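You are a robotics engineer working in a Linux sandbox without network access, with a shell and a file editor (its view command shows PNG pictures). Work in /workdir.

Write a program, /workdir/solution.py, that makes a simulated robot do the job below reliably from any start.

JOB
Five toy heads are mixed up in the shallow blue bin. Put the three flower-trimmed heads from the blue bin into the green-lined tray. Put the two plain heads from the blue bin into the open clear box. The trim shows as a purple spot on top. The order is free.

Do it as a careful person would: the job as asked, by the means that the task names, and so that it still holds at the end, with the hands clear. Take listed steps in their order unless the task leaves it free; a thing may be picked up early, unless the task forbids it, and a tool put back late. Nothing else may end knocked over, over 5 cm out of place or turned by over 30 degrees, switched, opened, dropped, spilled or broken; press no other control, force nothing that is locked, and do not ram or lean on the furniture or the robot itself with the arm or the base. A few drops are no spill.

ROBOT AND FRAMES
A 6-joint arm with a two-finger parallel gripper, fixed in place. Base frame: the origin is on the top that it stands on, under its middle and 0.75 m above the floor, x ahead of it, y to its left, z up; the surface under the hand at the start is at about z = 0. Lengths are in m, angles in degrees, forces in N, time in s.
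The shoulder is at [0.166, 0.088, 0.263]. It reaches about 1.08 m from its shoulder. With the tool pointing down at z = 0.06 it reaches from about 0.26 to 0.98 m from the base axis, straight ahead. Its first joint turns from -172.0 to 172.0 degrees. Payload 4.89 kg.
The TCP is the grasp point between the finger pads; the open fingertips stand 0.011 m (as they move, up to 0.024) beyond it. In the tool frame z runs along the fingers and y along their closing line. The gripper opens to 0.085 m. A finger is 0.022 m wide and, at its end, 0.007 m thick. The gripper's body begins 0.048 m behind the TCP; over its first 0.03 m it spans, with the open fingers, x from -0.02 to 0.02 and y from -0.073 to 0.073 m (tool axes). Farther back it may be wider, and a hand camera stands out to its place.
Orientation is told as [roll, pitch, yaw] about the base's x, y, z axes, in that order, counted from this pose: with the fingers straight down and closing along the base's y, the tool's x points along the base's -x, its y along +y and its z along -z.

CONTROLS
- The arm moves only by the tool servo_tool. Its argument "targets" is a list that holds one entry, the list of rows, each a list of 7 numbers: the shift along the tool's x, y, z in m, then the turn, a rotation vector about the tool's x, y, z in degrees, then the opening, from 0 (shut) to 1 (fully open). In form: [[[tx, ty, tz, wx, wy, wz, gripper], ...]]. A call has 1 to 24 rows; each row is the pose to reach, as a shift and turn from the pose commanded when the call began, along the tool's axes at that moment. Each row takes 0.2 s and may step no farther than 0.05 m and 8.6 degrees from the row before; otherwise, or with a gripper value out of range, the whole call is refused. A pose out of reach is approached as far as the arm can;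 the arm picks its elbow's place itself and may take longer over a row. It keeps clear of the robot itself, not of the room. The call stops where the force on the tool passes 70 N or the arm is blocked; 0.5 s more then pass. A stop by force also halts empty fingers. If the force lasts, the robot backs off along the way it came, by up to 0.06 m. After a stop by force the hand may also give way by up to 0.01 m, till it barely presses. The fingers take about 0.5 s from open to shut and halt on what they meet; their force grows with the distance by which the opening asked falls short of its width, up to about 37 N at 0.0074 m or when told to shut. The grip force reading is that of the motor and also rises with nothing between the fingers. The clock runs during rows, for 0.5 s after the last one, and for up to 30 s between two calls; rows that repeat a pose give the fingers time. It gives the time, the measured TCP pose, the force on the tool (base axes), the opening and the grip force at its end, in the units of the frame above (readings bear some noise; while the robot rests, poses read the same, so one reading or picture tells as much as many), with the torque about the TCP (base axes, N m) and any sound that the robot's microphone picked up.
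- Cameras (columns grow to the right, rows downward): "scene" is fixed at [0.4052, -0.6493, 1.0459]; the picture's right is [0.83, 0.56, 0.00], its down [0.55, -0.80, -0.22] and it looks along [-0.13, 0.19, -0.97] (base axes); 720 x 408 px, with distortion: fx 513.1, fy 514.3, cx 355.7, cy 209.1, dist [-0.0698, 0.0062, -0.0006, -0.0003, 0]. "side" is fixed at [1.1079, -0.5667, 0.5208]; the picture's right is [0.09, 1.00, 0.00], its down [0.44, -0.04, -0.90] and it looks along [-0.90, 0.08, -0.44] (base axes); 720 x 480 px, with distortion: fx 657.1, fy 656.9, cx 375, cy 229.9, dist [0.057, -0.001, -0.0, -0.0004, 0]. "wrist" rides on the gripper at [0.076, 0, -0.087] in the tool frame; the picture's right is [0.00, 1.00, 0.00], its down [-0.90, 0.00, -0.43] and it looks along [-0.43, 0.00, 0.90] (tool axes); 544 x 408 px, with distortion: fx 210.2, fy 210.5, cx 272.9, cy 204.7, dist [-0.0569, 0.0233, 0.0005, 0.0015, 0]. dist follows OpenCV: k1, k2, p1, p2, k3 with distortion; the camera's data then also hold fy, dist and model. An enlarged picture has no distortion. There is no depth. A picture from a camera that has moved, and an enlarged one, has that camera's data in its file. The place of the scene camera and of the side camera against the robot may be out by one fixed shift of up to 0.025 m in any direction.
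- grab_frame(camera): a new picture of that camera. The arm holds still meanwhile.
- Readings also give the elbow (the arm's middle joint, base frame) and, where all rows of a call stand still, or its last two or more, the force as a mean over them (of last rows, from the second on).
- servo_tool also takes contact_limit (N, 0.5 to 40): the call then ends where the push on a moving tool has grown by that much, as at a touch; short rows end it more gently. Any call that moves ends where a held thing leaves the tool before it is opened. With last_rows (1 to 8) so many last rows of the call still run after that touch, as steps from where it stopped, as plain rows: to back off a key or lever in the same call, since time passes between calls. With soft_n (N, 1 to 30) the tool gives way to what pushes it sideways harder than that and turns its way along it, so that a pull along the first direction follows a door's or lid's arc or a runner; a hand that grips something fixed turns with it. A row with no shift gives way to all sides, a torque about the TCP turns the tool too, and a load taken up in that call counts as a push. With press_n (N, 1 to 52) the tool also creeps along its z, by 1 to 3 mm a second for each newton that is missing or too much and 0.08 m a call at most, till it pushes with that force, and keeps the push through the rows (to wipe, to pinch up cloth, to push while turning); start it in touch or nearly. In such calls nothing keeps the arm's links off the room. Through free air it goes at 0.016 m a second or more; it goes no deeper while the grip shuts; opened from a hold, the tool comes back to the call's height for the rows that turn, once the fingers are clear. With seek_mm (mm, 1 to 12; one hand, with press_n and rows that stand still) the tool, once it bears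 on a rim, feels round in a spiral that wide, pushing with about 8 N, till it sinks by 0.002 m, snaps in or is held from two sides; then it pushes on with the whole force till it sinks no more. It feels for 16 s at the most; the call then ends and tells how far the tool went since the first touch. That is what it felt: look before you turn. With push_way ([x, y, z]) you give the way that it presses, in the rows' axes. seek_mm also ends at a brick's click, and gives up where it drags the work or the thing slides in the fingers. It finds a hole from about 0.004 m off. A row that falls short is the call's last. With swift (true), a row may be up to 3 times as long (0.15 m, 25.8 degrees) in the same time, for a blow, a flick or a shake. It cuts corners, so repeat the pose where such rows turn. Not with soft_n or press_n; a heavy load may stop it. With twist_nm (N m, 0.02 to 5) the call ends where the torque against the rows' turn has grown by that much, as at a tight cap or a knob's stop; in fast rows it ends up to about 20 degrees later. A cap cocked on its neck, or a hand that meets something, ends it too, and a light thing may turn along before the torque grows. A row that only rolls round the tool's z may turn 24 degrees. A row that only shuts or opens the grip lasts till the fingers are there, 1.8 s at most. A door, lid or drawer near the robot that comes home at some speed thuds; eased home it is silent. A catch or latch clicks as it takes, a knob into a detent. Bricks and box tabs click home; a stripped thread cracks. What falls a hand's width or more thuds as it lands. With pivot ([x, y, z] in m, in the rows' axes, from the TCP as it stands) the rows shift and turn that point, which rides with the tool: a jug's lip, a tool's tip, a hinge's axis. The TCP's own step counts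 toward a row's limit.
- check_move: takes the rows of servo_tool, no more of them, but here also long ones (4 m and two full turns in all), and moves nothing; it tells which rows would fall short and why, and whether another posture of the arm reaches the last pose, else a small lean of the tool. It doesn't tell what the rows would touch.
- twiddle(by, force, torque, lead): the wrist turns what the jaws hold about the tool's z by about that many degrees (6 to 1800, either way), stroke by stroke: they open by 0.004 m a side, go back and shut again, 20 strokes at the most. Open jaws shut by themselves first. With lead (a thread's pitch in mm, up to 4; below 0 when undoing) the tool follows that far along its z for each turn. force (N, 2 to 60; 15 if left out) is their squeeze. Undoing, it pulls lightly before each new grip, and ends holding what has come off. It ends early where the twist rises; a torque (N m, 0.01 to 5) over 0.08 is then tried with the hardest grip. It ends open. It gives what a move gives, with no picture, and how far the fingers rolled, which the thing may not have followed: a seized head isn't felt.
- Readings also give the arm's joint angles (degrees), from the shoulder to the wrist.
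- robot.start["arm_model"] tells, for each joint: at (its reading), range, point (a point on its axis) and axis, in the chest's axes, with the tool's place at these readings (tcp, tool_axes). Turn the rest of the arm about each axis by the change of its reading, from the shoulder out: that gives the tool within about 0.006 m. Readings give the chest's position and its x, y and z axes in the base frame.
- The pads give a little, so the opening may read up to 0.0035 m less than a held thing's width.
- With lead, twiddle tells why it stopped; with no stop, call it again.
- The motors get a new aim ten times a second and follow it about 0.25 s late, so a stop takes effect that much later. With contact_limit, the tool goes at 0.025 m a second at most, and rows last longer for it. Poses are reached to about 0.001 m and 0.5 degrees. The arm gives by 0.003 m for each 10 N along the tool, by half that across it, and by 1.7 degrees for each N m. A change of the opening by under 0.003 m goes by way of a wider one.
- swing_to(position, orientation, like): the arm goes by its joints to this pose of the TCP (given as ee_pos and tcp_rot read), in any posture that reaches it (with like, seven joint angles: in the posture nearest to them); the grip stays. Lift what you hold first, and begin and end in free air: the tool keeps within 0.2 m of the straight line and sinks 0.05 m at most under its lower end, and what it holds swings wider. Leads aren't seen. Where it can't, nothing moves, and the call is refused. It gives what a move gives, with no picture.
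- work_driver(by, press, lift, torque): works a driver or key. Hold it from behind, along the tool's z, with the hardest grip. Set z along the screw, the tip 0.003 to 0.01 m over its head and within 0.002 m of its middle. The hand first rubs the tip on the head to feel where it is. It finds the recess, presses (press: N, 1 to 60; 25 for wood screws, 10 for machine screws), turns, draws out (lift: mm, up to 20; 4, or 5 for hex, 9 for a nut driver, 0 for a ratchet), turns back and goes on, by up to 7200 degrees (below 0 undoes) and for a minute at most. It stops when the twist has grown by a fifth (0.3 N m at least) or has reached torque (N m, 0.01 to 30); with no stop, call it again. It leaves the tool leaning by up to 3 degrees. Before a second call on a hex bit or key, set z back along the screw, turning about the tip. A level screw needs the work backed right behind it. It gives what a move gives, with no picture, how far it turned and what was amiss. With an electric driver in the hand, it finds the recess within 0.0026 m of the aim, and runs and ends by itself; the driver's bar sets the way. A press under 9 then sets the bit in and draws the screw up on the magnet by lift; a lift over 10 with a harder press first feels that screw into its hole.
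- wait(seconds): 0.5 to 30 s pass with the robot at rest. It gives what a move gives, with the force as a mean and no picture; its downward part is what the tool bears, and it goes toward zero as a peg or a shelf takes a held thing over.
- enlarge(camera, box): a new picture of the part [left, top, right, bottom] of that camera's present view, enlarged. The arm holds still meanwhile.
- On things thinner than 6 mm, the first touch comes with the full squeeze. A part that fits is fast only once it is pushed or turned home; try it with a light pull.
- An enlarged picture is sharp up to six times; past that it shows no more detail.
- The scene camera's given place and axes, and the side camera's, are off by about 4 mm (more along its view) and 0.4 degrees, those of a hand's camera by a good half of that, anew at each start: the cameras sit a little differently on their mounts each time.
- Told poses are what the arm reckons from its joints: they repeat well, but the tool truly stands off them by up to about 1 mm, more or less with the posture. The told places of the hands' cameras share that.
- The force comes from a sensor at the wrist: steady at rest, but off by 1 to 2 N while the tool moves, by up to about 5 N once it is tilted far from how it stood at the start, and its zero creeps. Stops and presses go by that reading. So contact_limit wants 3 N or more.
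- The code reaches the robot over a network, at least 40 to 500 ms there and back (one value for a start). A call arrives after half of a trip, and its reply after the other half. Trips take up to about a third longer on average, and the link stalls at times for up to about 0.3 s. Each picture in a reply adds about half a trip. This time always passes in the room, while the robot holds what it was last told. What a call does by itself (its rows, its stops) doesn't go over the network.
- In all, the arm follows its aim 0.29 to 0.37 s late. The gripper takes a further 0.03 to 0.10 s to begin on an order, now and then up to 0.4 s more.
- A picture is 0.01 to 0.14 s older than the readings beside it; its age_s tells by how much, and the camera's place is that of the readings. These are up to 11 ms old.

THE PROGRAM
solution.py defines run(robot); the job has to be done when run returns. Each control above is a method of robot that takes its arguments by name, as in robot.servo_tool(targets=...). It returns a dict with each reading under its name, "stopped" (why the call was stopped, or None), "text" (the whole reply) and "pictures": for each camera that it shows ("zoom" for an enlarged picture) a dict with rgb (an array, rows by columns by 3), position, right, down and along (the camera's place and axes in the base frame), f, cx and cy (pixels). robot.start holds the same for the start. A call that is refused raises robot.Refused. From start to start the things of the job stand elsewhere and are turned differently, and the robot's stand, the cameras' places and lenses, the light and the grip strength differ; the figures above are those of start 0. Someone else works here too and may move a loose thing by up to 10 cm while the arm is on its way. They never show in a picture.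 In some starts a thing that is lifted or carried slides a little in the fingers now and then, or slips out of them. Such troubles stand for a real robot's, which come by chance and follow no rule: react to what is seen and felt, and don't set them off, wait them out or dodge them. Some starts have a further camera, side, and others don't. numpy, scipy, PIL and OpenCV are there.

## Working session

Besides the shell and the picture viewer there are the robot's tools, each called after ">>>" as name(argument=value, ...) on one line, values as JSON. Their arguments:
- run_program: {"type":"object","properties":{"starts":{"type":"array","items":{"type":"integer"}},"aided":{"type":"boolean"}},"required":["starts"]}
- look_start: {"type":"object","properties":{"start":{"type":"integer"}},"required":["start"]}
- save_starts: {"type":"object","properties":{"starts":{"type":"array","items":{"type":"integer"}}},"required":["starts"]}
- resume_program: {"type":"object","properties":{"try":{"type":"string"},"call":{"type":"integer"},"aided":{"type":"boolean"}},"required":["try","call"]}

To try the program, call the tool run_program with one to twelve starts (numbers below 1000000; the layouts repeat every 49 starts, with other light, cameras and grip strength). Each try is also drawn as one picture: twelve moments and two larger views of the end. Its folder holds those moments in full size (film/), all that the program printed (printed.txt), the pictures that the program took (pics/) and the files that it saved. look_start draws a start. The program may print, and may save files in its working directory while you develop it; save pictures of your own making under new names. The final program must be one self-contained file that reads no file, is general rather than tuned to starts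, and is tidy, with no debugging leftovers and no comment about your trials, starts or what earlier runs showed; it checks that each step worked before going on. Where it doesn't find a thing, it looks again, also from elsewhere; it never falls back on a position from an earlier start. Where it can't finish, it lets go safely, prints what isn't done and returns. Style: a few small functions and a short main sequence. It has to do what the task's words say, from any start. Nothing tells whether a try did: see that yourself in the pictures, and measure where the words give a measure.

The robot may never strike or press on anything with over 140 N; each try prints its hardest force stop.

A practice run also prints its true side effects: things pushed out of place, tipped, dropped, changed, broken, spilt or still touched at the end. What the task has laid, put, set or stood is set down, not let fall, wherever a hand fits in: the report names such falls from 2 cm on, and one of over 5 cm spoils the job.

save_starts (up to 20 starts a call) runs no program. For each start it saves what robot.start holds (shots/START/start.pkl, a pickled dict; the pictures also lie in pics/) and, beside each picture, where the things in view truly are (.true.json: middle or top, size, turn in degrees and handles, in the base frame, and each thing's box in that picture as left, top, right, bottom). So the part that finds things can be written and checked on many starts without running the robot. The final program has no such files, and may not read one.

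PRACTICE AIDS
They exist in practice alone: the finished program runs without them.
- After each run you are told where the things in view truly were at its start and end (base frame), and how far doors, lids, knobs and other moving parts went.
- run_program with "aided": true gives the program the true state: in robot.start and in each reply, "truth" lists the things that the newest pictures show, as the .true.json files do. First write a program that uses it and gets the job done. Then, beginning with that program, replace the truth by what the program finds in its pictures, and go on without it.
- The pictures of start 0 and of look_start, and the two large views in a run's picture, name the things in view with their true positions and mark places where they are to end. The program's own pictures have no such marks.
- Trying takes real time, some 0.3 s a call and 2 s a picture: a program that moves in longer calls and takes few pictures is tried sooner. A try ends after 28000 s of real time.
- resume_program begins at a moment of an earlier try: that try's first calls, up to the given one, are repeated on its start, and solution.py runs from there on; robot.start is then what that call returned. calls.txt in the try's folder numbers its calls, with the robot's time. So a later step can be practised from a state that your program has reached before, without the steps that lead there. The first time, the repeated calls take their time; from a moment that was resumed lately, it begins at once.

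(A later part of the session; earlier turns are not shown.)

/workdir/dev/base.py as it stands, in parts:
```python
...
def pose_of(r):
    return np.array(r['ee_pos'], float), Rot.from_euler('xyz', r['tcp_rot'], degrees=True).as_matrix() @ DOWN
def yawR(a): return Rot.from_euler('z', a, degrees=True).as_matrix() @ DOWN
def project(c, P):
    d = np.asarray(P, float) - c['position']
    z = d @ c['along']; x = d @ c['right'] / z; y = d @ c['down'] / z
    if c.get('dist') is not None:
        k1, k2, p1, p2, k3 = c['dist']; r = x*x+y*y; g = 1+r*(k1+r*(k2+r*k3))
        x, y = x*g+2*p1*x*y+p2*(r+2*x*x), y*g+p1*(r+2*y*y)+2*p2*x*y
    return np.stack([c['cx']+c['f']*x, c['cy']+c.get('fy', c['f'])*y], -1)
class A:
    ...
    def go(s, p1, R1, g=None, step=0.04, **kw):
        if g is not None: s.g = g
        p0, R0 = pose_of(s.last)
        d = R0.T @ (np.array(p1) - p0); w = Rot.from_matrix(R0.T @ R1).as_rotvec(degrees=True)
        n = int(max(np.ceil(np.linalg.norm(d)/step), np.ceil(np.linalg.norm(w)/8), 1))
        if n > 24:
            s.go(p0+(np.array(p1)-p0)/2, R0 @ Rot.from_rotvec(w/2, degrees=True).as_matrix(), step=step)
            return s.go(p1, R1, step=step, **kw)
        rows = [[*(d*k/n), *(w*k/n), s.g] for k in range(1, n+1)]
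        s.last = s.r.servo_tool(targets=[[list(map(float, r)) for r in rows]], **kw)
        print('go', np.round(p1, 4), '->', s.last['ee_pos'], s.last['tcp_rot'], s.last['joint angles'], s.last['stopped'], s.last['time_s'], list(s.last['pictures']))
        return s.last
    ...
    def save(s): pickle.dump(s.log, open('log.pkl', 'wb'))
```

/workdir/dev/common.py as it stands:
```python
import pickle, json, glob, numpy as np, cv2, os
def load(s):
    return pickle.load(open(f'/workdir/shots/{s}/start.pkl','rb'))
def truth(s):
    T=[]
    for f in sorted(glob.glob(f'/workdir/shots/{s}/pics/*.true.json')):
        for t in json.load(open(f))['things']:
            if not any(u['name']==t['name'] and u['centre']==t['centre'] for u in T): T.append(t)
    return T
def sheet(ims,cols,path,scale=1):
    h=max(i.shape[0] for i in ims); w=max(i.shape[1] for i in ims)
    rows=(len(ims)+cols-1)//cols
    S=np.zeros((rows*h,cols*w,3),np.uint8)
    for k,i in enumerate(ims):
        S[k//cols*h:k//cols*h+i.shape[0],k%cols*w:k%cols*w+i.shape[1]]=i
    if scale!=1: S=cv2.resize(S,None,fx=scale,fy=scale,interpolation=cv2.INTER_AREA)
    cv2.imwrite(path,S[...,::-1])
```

View /workdir/dev/o.png

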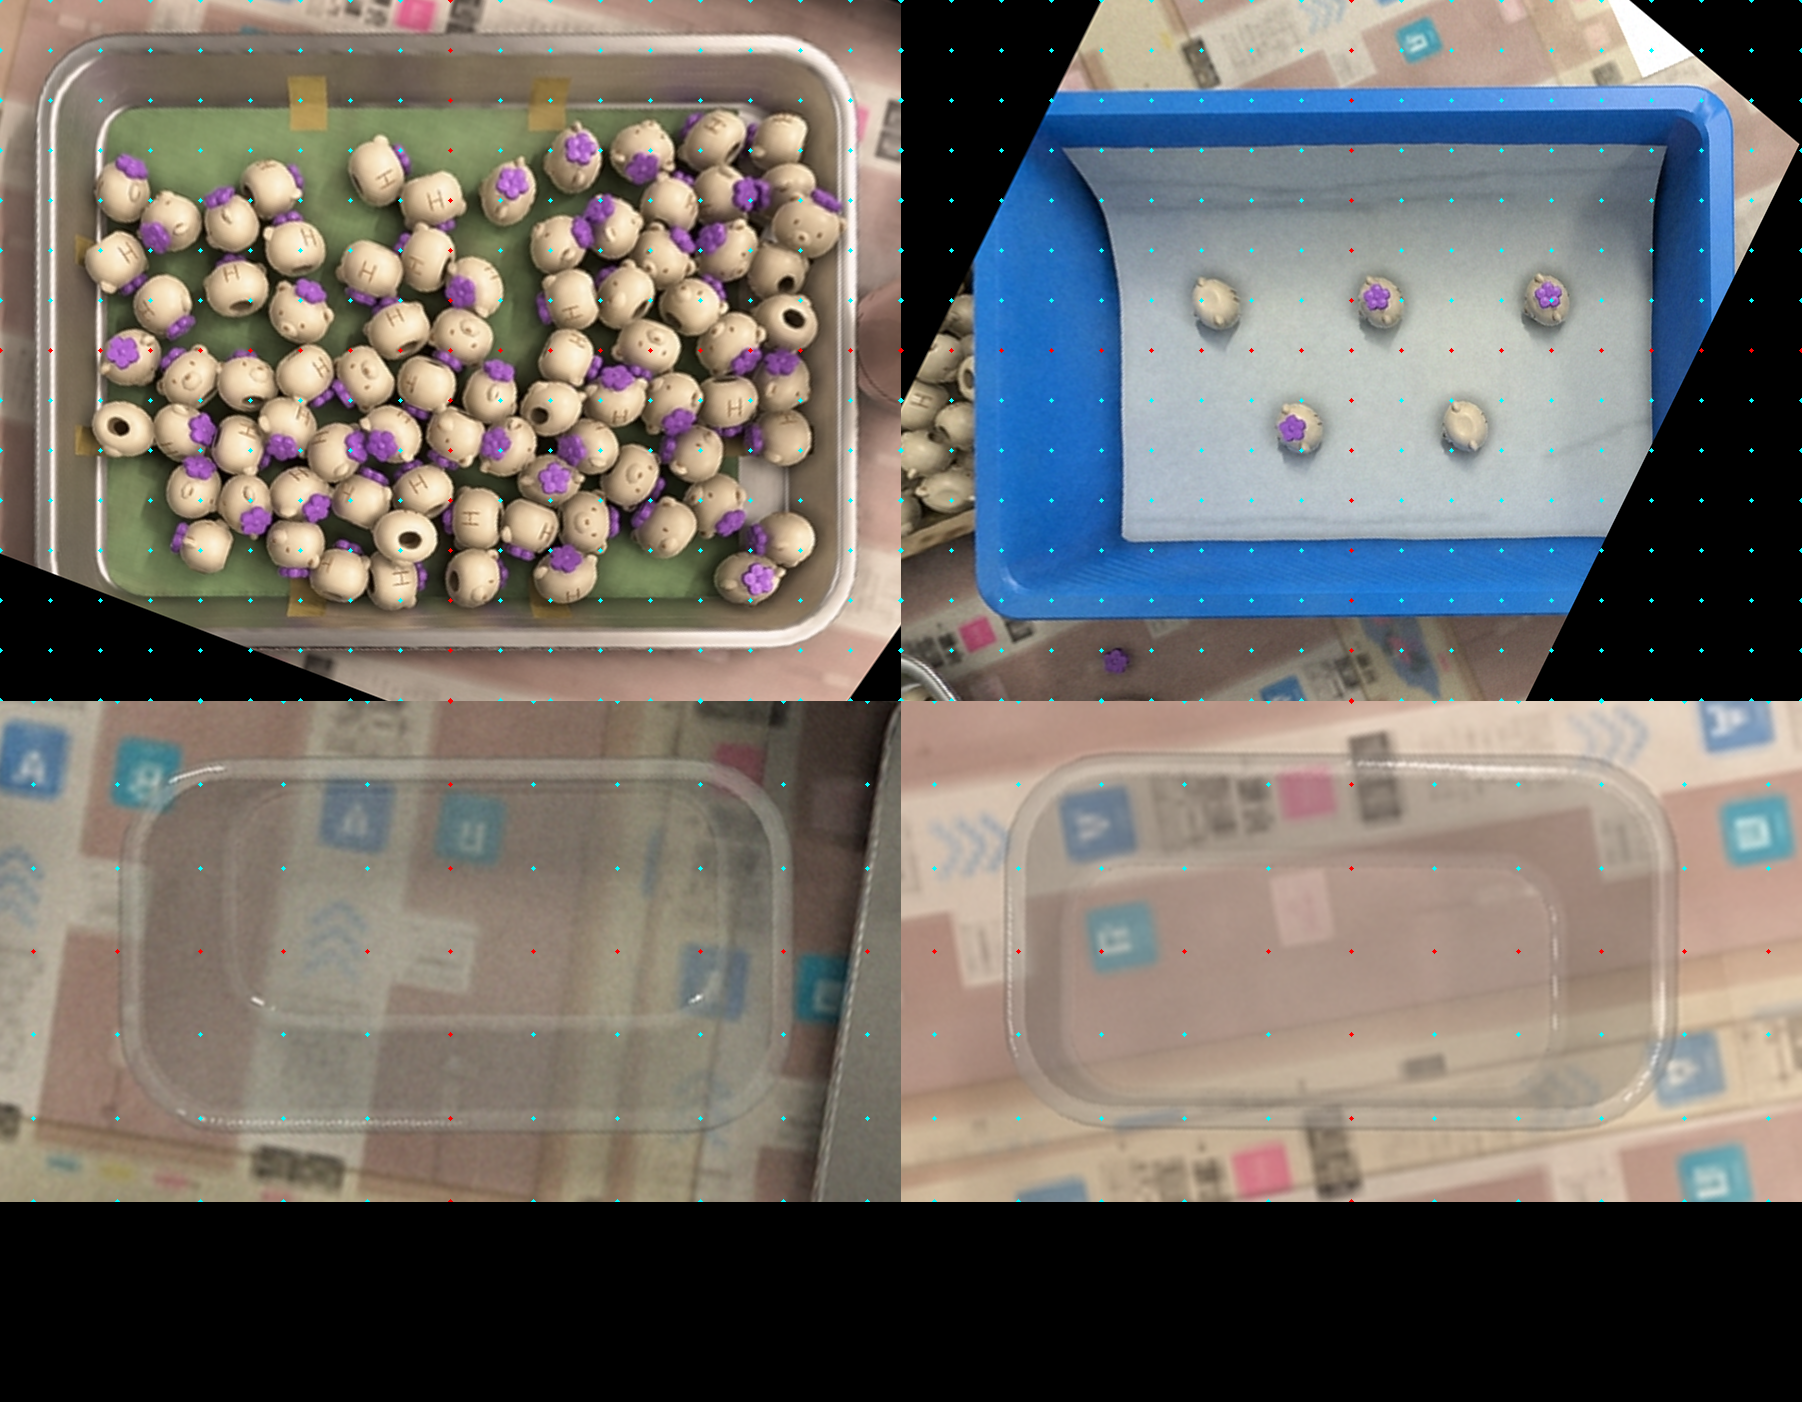

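```bash
cd /workdir/dev; cat >> common.py <<'E'
def places(s):
    T=truth(s%49); g=lambda n:[t for t in T if t['name']==n][0]
    t=g('green-lined tray'); a=np.radians(t['yaw']+14); M=np.array([[np.cos(a),-np.sin(a)],[np.sin(a),np.cos(a)]]); c=np.array(t['centre'][:2])
    b=g('sample box')
    return dict(tray=np.r_[c,t['yaw']+90],bin=np.r_[c+M@[0.172,0.380],t['yaw']+38+90],flask=np.r_[c+M@[0.049,0.185],0],box=np.r_[b['centre'][:2],b['yaw']])
E
cat > per.py <<'E'
import numpy as np, cv2
from base import project
from collections import namedtuple
Shape=namedtuple('Shape','half corner top bands')
BIN=Shape((0.1525,0.106),0.018,0.078,(0.0,))
TRAY=Shape((0.159,0.119),0.03,0.026,(0.0,0.005))
BOX=Shape((0.081,0.045),0.027,0.060,(0.0,0.005))
FLASK=Shape((0.0275,0.0275),0.0275,0.22,(0.0,))
def grid(centre,reach,cell):
    t=np.arange(-round(reach/cell),round(reach/cell)+1)*cell
    return np.stack(np.meshgrid(centre[0]+t,centre[1]+t),-1)
def top_view(pic,xy,z):
    P=np.dstack([xy,np.full(xy.shape[:2],z)]); d=P-pic['position']
    uv=project(pic,P).astype(np.float32); h,w=pic['rgb'].shape[:2]
    seen=(d@pic['along']>0.5*np.linalg.norm(d,axis=-1))&(uv>1).all(-1)&(uv<[w-2,h-2]).all(-1)
    m=len(xy)//2; step=np.linalg.norm(uv[m,m]-uv[m,m+1])
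    rgb=pic['rgb'].astype(np.float32)
    if step>1.2: rgb=cv2.GaussianBlur(rgb,(0,0),0.4*step)
    return cv2.remap(rgb,uv[...,0],uv[...,1],cv2.INTER_CUBIC,borderMode=cv2.BORDER_REPLICATE).clip(0,255),seen
def edge_field(rgb,seen,floor=0.012,sig=0.7):
    g=cv2.GaussianBlur(np.log(rgb+20),(0,0),sig)
    gy,gx=np.gradient(g,axis=(0,1))
    a,b,e=(gx*gx-gy*gy).mean(-1),(2*gx*gy).mean(-1),(gx*gx+gy*gy).mean(-1)
    return (np.dstack([a,b])/(e+floor**2)[...,None]*seen[...,None]).astype(np.float32)
def outline(shape,inset=0,n=240):
    hx,hy=np.subtract(shape.half,shape.corner); r=shape.corner-inset
    a=(np.arange(64)*2*np.pi/64); q=(np.arange(4)[:,None]*np.pi/2+np.linspace(0,np.pi/2,17)).ravel()
    sx=np.repeat([1,-1,-1,1],17); sy=np.repeat([1,1,-1,-1],17)
    P=np.c_[sx*hx+r*np.cos(q),sy*hy+r*np.sin(q),q]; P=np.r_[P,[P[0]+[0,0,2*np.pi]]]
    s=np.r_[0,np.cumsum(np.linalg.norm(np.diff(P[:,:2],axis=0),axis=1))]; t=np.linspace(0,s[-1],n,endpoint=False)
    return np.c_[[np.interp(t,s,P[:,i]) for i in range(3)]].T
def turn(yaw):
    c,s=np.cos(np.radians(yaw)),np.sin(np.radians(yaw)); return np.array([[c,-s],[s,c]])
def match(field,shape,cell,yaws):
    O=np.concatenate([outline(shape,b,600) for b in shape.bands]); m=int(np.hypot(*shape.half)/cell)+3
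    pad=cv2.copyMakeBorder(field,m,m,m,m,cv2.BORDER_CONSTANT); out=[]
    for yaw in yaws:
        p=O[:,:2]@turn(yaw).T/cell+m; a=2*(O[:,2]+np.radians(yaw)); K=np.zeros((2*m+1,2*m+1,2),np.float32)
        i=np.round(p).astype(int); np.add.at(K,(i[:,1],i[:,0]),np.c_[np.cos(a),np.sin(a)]/len(O))
        out.append(cv2.matchTemplate(pad,K,cv2.TM_CCORR))
    return np.array(out)
def peaks(S,xy,yaws,n,apart):
    best=S.max(0).copy(); arg=S.argmax(0); out=[]
    for _ in range(n):
        i=np.unravel_index(best.argmax(),best.shape); out.append((best[i],np.r_[xy[i],yaws[arg[i]]]))
        best[np.linalg.norm(xy-xy[i],axis=-1)<apart]=-9
    return out
E
cat > t1.py <<'E'
from common import *
from per import *
import sys,time
for s in range(49):
    pic=load(s)['pictures']['scene']; T=places(s); o=f'{s:2d}'
    for name,sh,st in (('bin',BIN,2),('tray',TRAY,2),('box',BOX,3),('flask',FLASK,180)):
        cell=0.002; xy=grid(T['bin'][:2],0.55,cell); yaws=np.arange(0,180,st)
        if name in('bin','tray'): cell=0.003; xy=grid(T['bin'][:2],0.55,cell)
        S=match(edge_field(*top_view(pic,xy,sh.top)),sh,cell,yaws)
        pk=peaks(S,xy,yaws,6,0.04)
        hit=[i for i,(v,p) in enumerate(pk) if np.linalg.norm(p[:2]-T[name][:2])<0.035]
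        oth=max(v for i,(v,p) in enumerate(pk) if i not in hit)
        o+=f' | {name} '+(f'#{hit[0]} {pk[hit[0]][0]:.2f}' if hit else '#- ----')+f' vs {oth:.2f}'
    print(o,flush=True)
E
time python3 t1.py
```

```text
 0 | bin #0 0.86 vs 0.69 | tray #1 0.61 vs 0.72 | box #0 0.67 vs 0.51 | flask #0 0.68 vs 0.63
 1 | bin #0 0.92 vs 0.76 | tray #1 0.66 vs 0.75 | box #- ---- vs 0.52 | flask #1 0.60 vs 0.62
 2 | bin #0 0.93 vs 0.75 | tray #2 0.65 vs 0.74 | box #0 0.54 vs 0.51 | flask #0 0.68 vs 0.64
 3 | bin #0 0.90 vs 0.71 | tray #1 0.63 vs 0.72 | box #2 0.54 vs 0.61 | flask #- ---- vs 0.59
 4 | bin #0 0.93 vs 0.84 | tray #1 0.70 vs 0.74 | box #0 0.56 vs 0.55 | flask #0 0.72 vs 0.62
 5 | bin #0 0.90 vs 0.76 | tray #- ---- vs 0.71 | box #- ---- vs 0.55 | flask #0 0.76 vs 0.68
 6 | bin #0 0.91 vs 0.69 | tray #1 0.55 vs 0.78 | box #0 0.61 vs 0.56 | flask #4 0.51 vs 0.63
 7 | bin #0 0.96 vs 0.71 | tray #- ---- vs 0.79 | box #1 0.52 vs 0.52 | flask #0 0.66 vs 0.62
 8 | bin #0 0.92 vs 0.73 | tray #1 0.65 vs 0.73 | box #- ---- vs 0.58 | flask #0 0.65 vs 0.59
 9 | bin #0 0.91 vs 0.77 | tray #1 0.65 vs 0.72 | box #0 0.59 vs 0.57 | flask #1 0.70 vs 0.72
10 | bin #0 0.84 vs 0.72 | tray #2 0.62 vs 0.74 | box #1 0.61 vs 0.62 | flask #- ---- vs 0.63
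11 | bin #0 0.88 vs 0.77 | tray #1 0.70 vs 0.70 | box #0 0.64 vs 0.56 | flask #1 0.62 vs 0.63
12 | bin #0 0.92 vs 0.74 | tray #2 0.65 vs 0.77 | box #- ---- vs 0.60 | flask #- ---- vs 0.65
13 | bin #0 0.93 vs 0.67 | tray #2 0.60 vs 0.82 | box #1 0.58 vs 0.58 | flask #- ---- vs 0.60
14 | bin #0 0.92 vs 0.70 | tray #2 0.56 vs 0.80 | box #0 0.61 vs 0.60 | flask #- ---- vs 0.67
15 | bin #0 0.80 vs 0.80 | tray #0 0.67 vs 0.67 | box #5 0.51 vs 0.59 | flask #1 0.60 vs 0.63
16 | bin #0 0.90 vs 0.65 | tray #2 0.54 vs 0.76 | box #0 0.64 vs 0.62 | flask #- ---- vs 0.71
17 | bin #0 0.94 vs 0.71 | tray #1 0.56 vs 0.75 | box #0 0.69 vs 0.53 | flask #- ---- vs 0.61
18 | bin #0 0.88 vs 0.72 | tray #2 0.60 vs 0.73 | box #- ---- vs 0.60 | flask #- ---- vs 0.61
19 | bin #0 0.91 vs 0.69 | tray #1 0.62 vs 0.77 | box #0 0.64 vs 0.52 | flask #0 0.70 vs 0.64
20 | bin #0 0.90 vs 0.73 | tray #2 0.62 vs 0.73 | box #0 0.58 vs 0.54 | flask #3 0.60 vs 0.63
21 | bin #0 0.94 vs 0.64 | tray #1 0.60 vs 0.79 | box #- ---- vs 0.55 | flask #- ---- vs 0.61
22 | bin #0 0.94 vs 0.73 | tray #- ---- vs 0.75 | box #- ---- vs 0.52 | flask #- ---- vs 0.61
23 | bin #0 0.95 vs 0.72 | tray #1 0.60 vs 0.83 | box #1 0.60 vs 0.65 | flask #- ---- vs 0.58
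24 | bin #0 0.90 vs 0.63 | tray #2 0.56 vs 0.72 | box #- ---- vs 0.68 | flask #0 0.68 vs 0.60
25 | bin #0 0.95 vs 0.82 | tray #1 0.79 vs 0.79 | box #0 0.60 vs 0.52 | flask #1 0.61 vs 0.62
26 | bin #0 0.93 vs 0.72 | tray #1 0.58 vs 0.78 | box #2 0.50 vs 0.51 | flask #1 0.63 vs 0.63
27 | bin #0 0.91 vs 0.83 | tray #1 0.73 vs 0.76 | box #1 0.55 vs 0.57 | flask #0 0.63 vs 0.60
28 | bin #0 0.90 vs 0.82 | tray #1 0.73 vs 0.74 | box #- ---- vs 0.54 | flask #5 0.53 vs 0.60
29 | bin #0 0.92 vs 0.69 | tray #2 0.61 vs 0.81 | box #4 0.53 vs 0.55 | flask #0 0.65 vs 0.60
30 | bin #0 0.94 vs 0.74 | tray #1 0.73 vs 0.80 | box #0 0.58 vs 0.54 | flask #4 0.52 vs 0.59
31 | bin #0 0.92 vs 0.80 | tray #2 0.69 vs 0.79 | box #- ---- vs 0.59 | flask #- ---- vs 0.66
32 | bin #0 0.91 vs 0.77 | tray #1 0.71 vs 0.80 | box #0 0.65 vs 0.54 | flask #0 0.74 vs 0.63
33 | bin #0 0.83 vs 0.77 | tray #1 0.67 vs 0.71 | box #- ---- vs 0.55 | flask #- ---- vs 0.56
34 | bin #0 0.93 vs 0.82 | tray #2 0.69 vs 0.76 | box #0 0.61 vs 0.55 | flask #3 0.58 vs 0.74
35 | bin #0 0.92 vs 0.67 | tray #1 0.63 vs 0.77 | box #4 0.55 vs 0.59 | flask #- ---- vs 0.63
36 | bin #0 0.87 vs 0.82 | tray #0 0.72 vs 0.68 | box #0 0.60 vs 0.57 | flask #0 0.67 vs 0.62
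37 | bin #0 0.93 vs 0.70 | tray #1 0.60 vs 0.78 | box #- ---- vs 0.68 | flask #- ---- vs 0.62
38 | bin #0 0.86 vs 0.72 | tray #1 0.70 vs 0.74 | box #2 0.53 vs 0.55 | flask #- ---- vs 0.64
39 | bin #0 0.89 vs 0.63 | tray #2 0.52 vs 0.75 | box #- ---- vs 0.53 | flask #- ---- vs 0.58
40 | bin #0 0.92 vs 0.71 | tray #2 0.57 vs 0.77 | box #0 0.74 vs 0.55 | flask #2 0.58 vs 0.65
41 | bin #0 0.91 vs 0.72 | tray #1 0.67 vs 0.77 | box #- ---- vs 0.62 | flask #- ---- vs 0.61
42 | bin #0 0.93 vs 0.70 | tray #4 0.54 vs 0.77 | box #0 0.55 vs 0.50 | flask #- ---- vs 0.64
43 | bin #0 0.93 vs 0.64 | tray #2 0.54 vs 0.79 | box #- ---- vs 0.55 | flask #- ---- vs 0.61
44 | bin #0 0.91 vs 0.85 | tray #0 0.78 vs 0.76 | box #4 0.53 vs 0.56 | flask #0 0.76 vs 0.70
45 | bin #0 0.89 vs 0.75 | tray #2 0.59 vs 0.75 | box #2 0.54 vs 0.55 | flask #- ---- vs 0.59
46 | bin #0 0.89 vs 0.80 | tray #1 0.71 vs 0.76 | box #5 0.53 vs 0.55 | flask #0 0.64 vs 0.61
47 | bin #0 0.90 vs 0.74 | tray #2 0.60 vs 0.77 | box #5 0.51 vs 0.54 | flask #- ---- vs 0.60
48 | bin #0 0.92 vs 0.76 | tray #2 0.63 vs 0.77 | box #- ---- vs 0.58 | flask #3 0.55 vs 0.63
real	3m5.446s
user	2m59.224s
sys	0m6.509s
```

```bash
cd /workdir; cat dev/base.py > solution.py; cat >> solution.py <<'E'
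def run(robot):
    a = A(robot); T = robot.start['truth']
    get = lambda n: [t for t in T if t['name'] == n][0]
    t = get('green-lined tray'); an = np.radians(t['yaw']+14); M = np.array([[np.cos(an), -np.sin(an)], [np.sin(an), np.cos(an)]])
    tray = np.array(t['centre'][:2]); b = tray+M@[0.172, 0.380]; fl = tray+M@[0.049, 0.185]; box = np.array(get('sample box')['centre'][:2])
    p, R = pose_of(robot.start)
    a.go([p[0], p[1], 0.36], R)
    def zoom(cam, box, tag):
        a.log.append((tag, robot.enlarge(camera=cam, box=box)['pictures']['zoom']))
    def over(c, z, side=0.0):
        d = c-[0.06, 0]; r = np.linalg.norm(d); ang = np.degrees(np.arctan2(d[1], d[0])); u = d/r
        xy = np.array([0.06, 0])+u*min(r+0.03, 0.83)+side*np.array([-u[1], u[0]])
        a.go([*xy, z], yawR(ang))
    def tiles(tag):
        for i, (l, tp) in enumerate([(0, 0), (360, 0), (0, 204), (360, 204)]):
            zoom('scene', [l, tp, l+360, tp+204], f'{tag}{i}')
    tiles('tileA')
    for name, c, z, side in (('bin', b, 0.33, 0), ('flask0', fl, 0.36, 0.05), ('flask1', fl, 0.36, -0.05), ('tray', tray, 0.30, 0), ('box0', box, 0.30, -0.06), ('box1', box, 0.30, 0.06)):
        over(c, z, side)
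        zoom('wrist', [116, 0, 428, 234], name)
        if name == 'tray': tiles('tileB')
    a.save()
    print([ (t['name'], t['centre']) for t in robot.grab_frame(camera='scene')['truth']][:7])
E
sed -i "s/^        print('go'.*$//" solution.py
```

```text
(no output)
```

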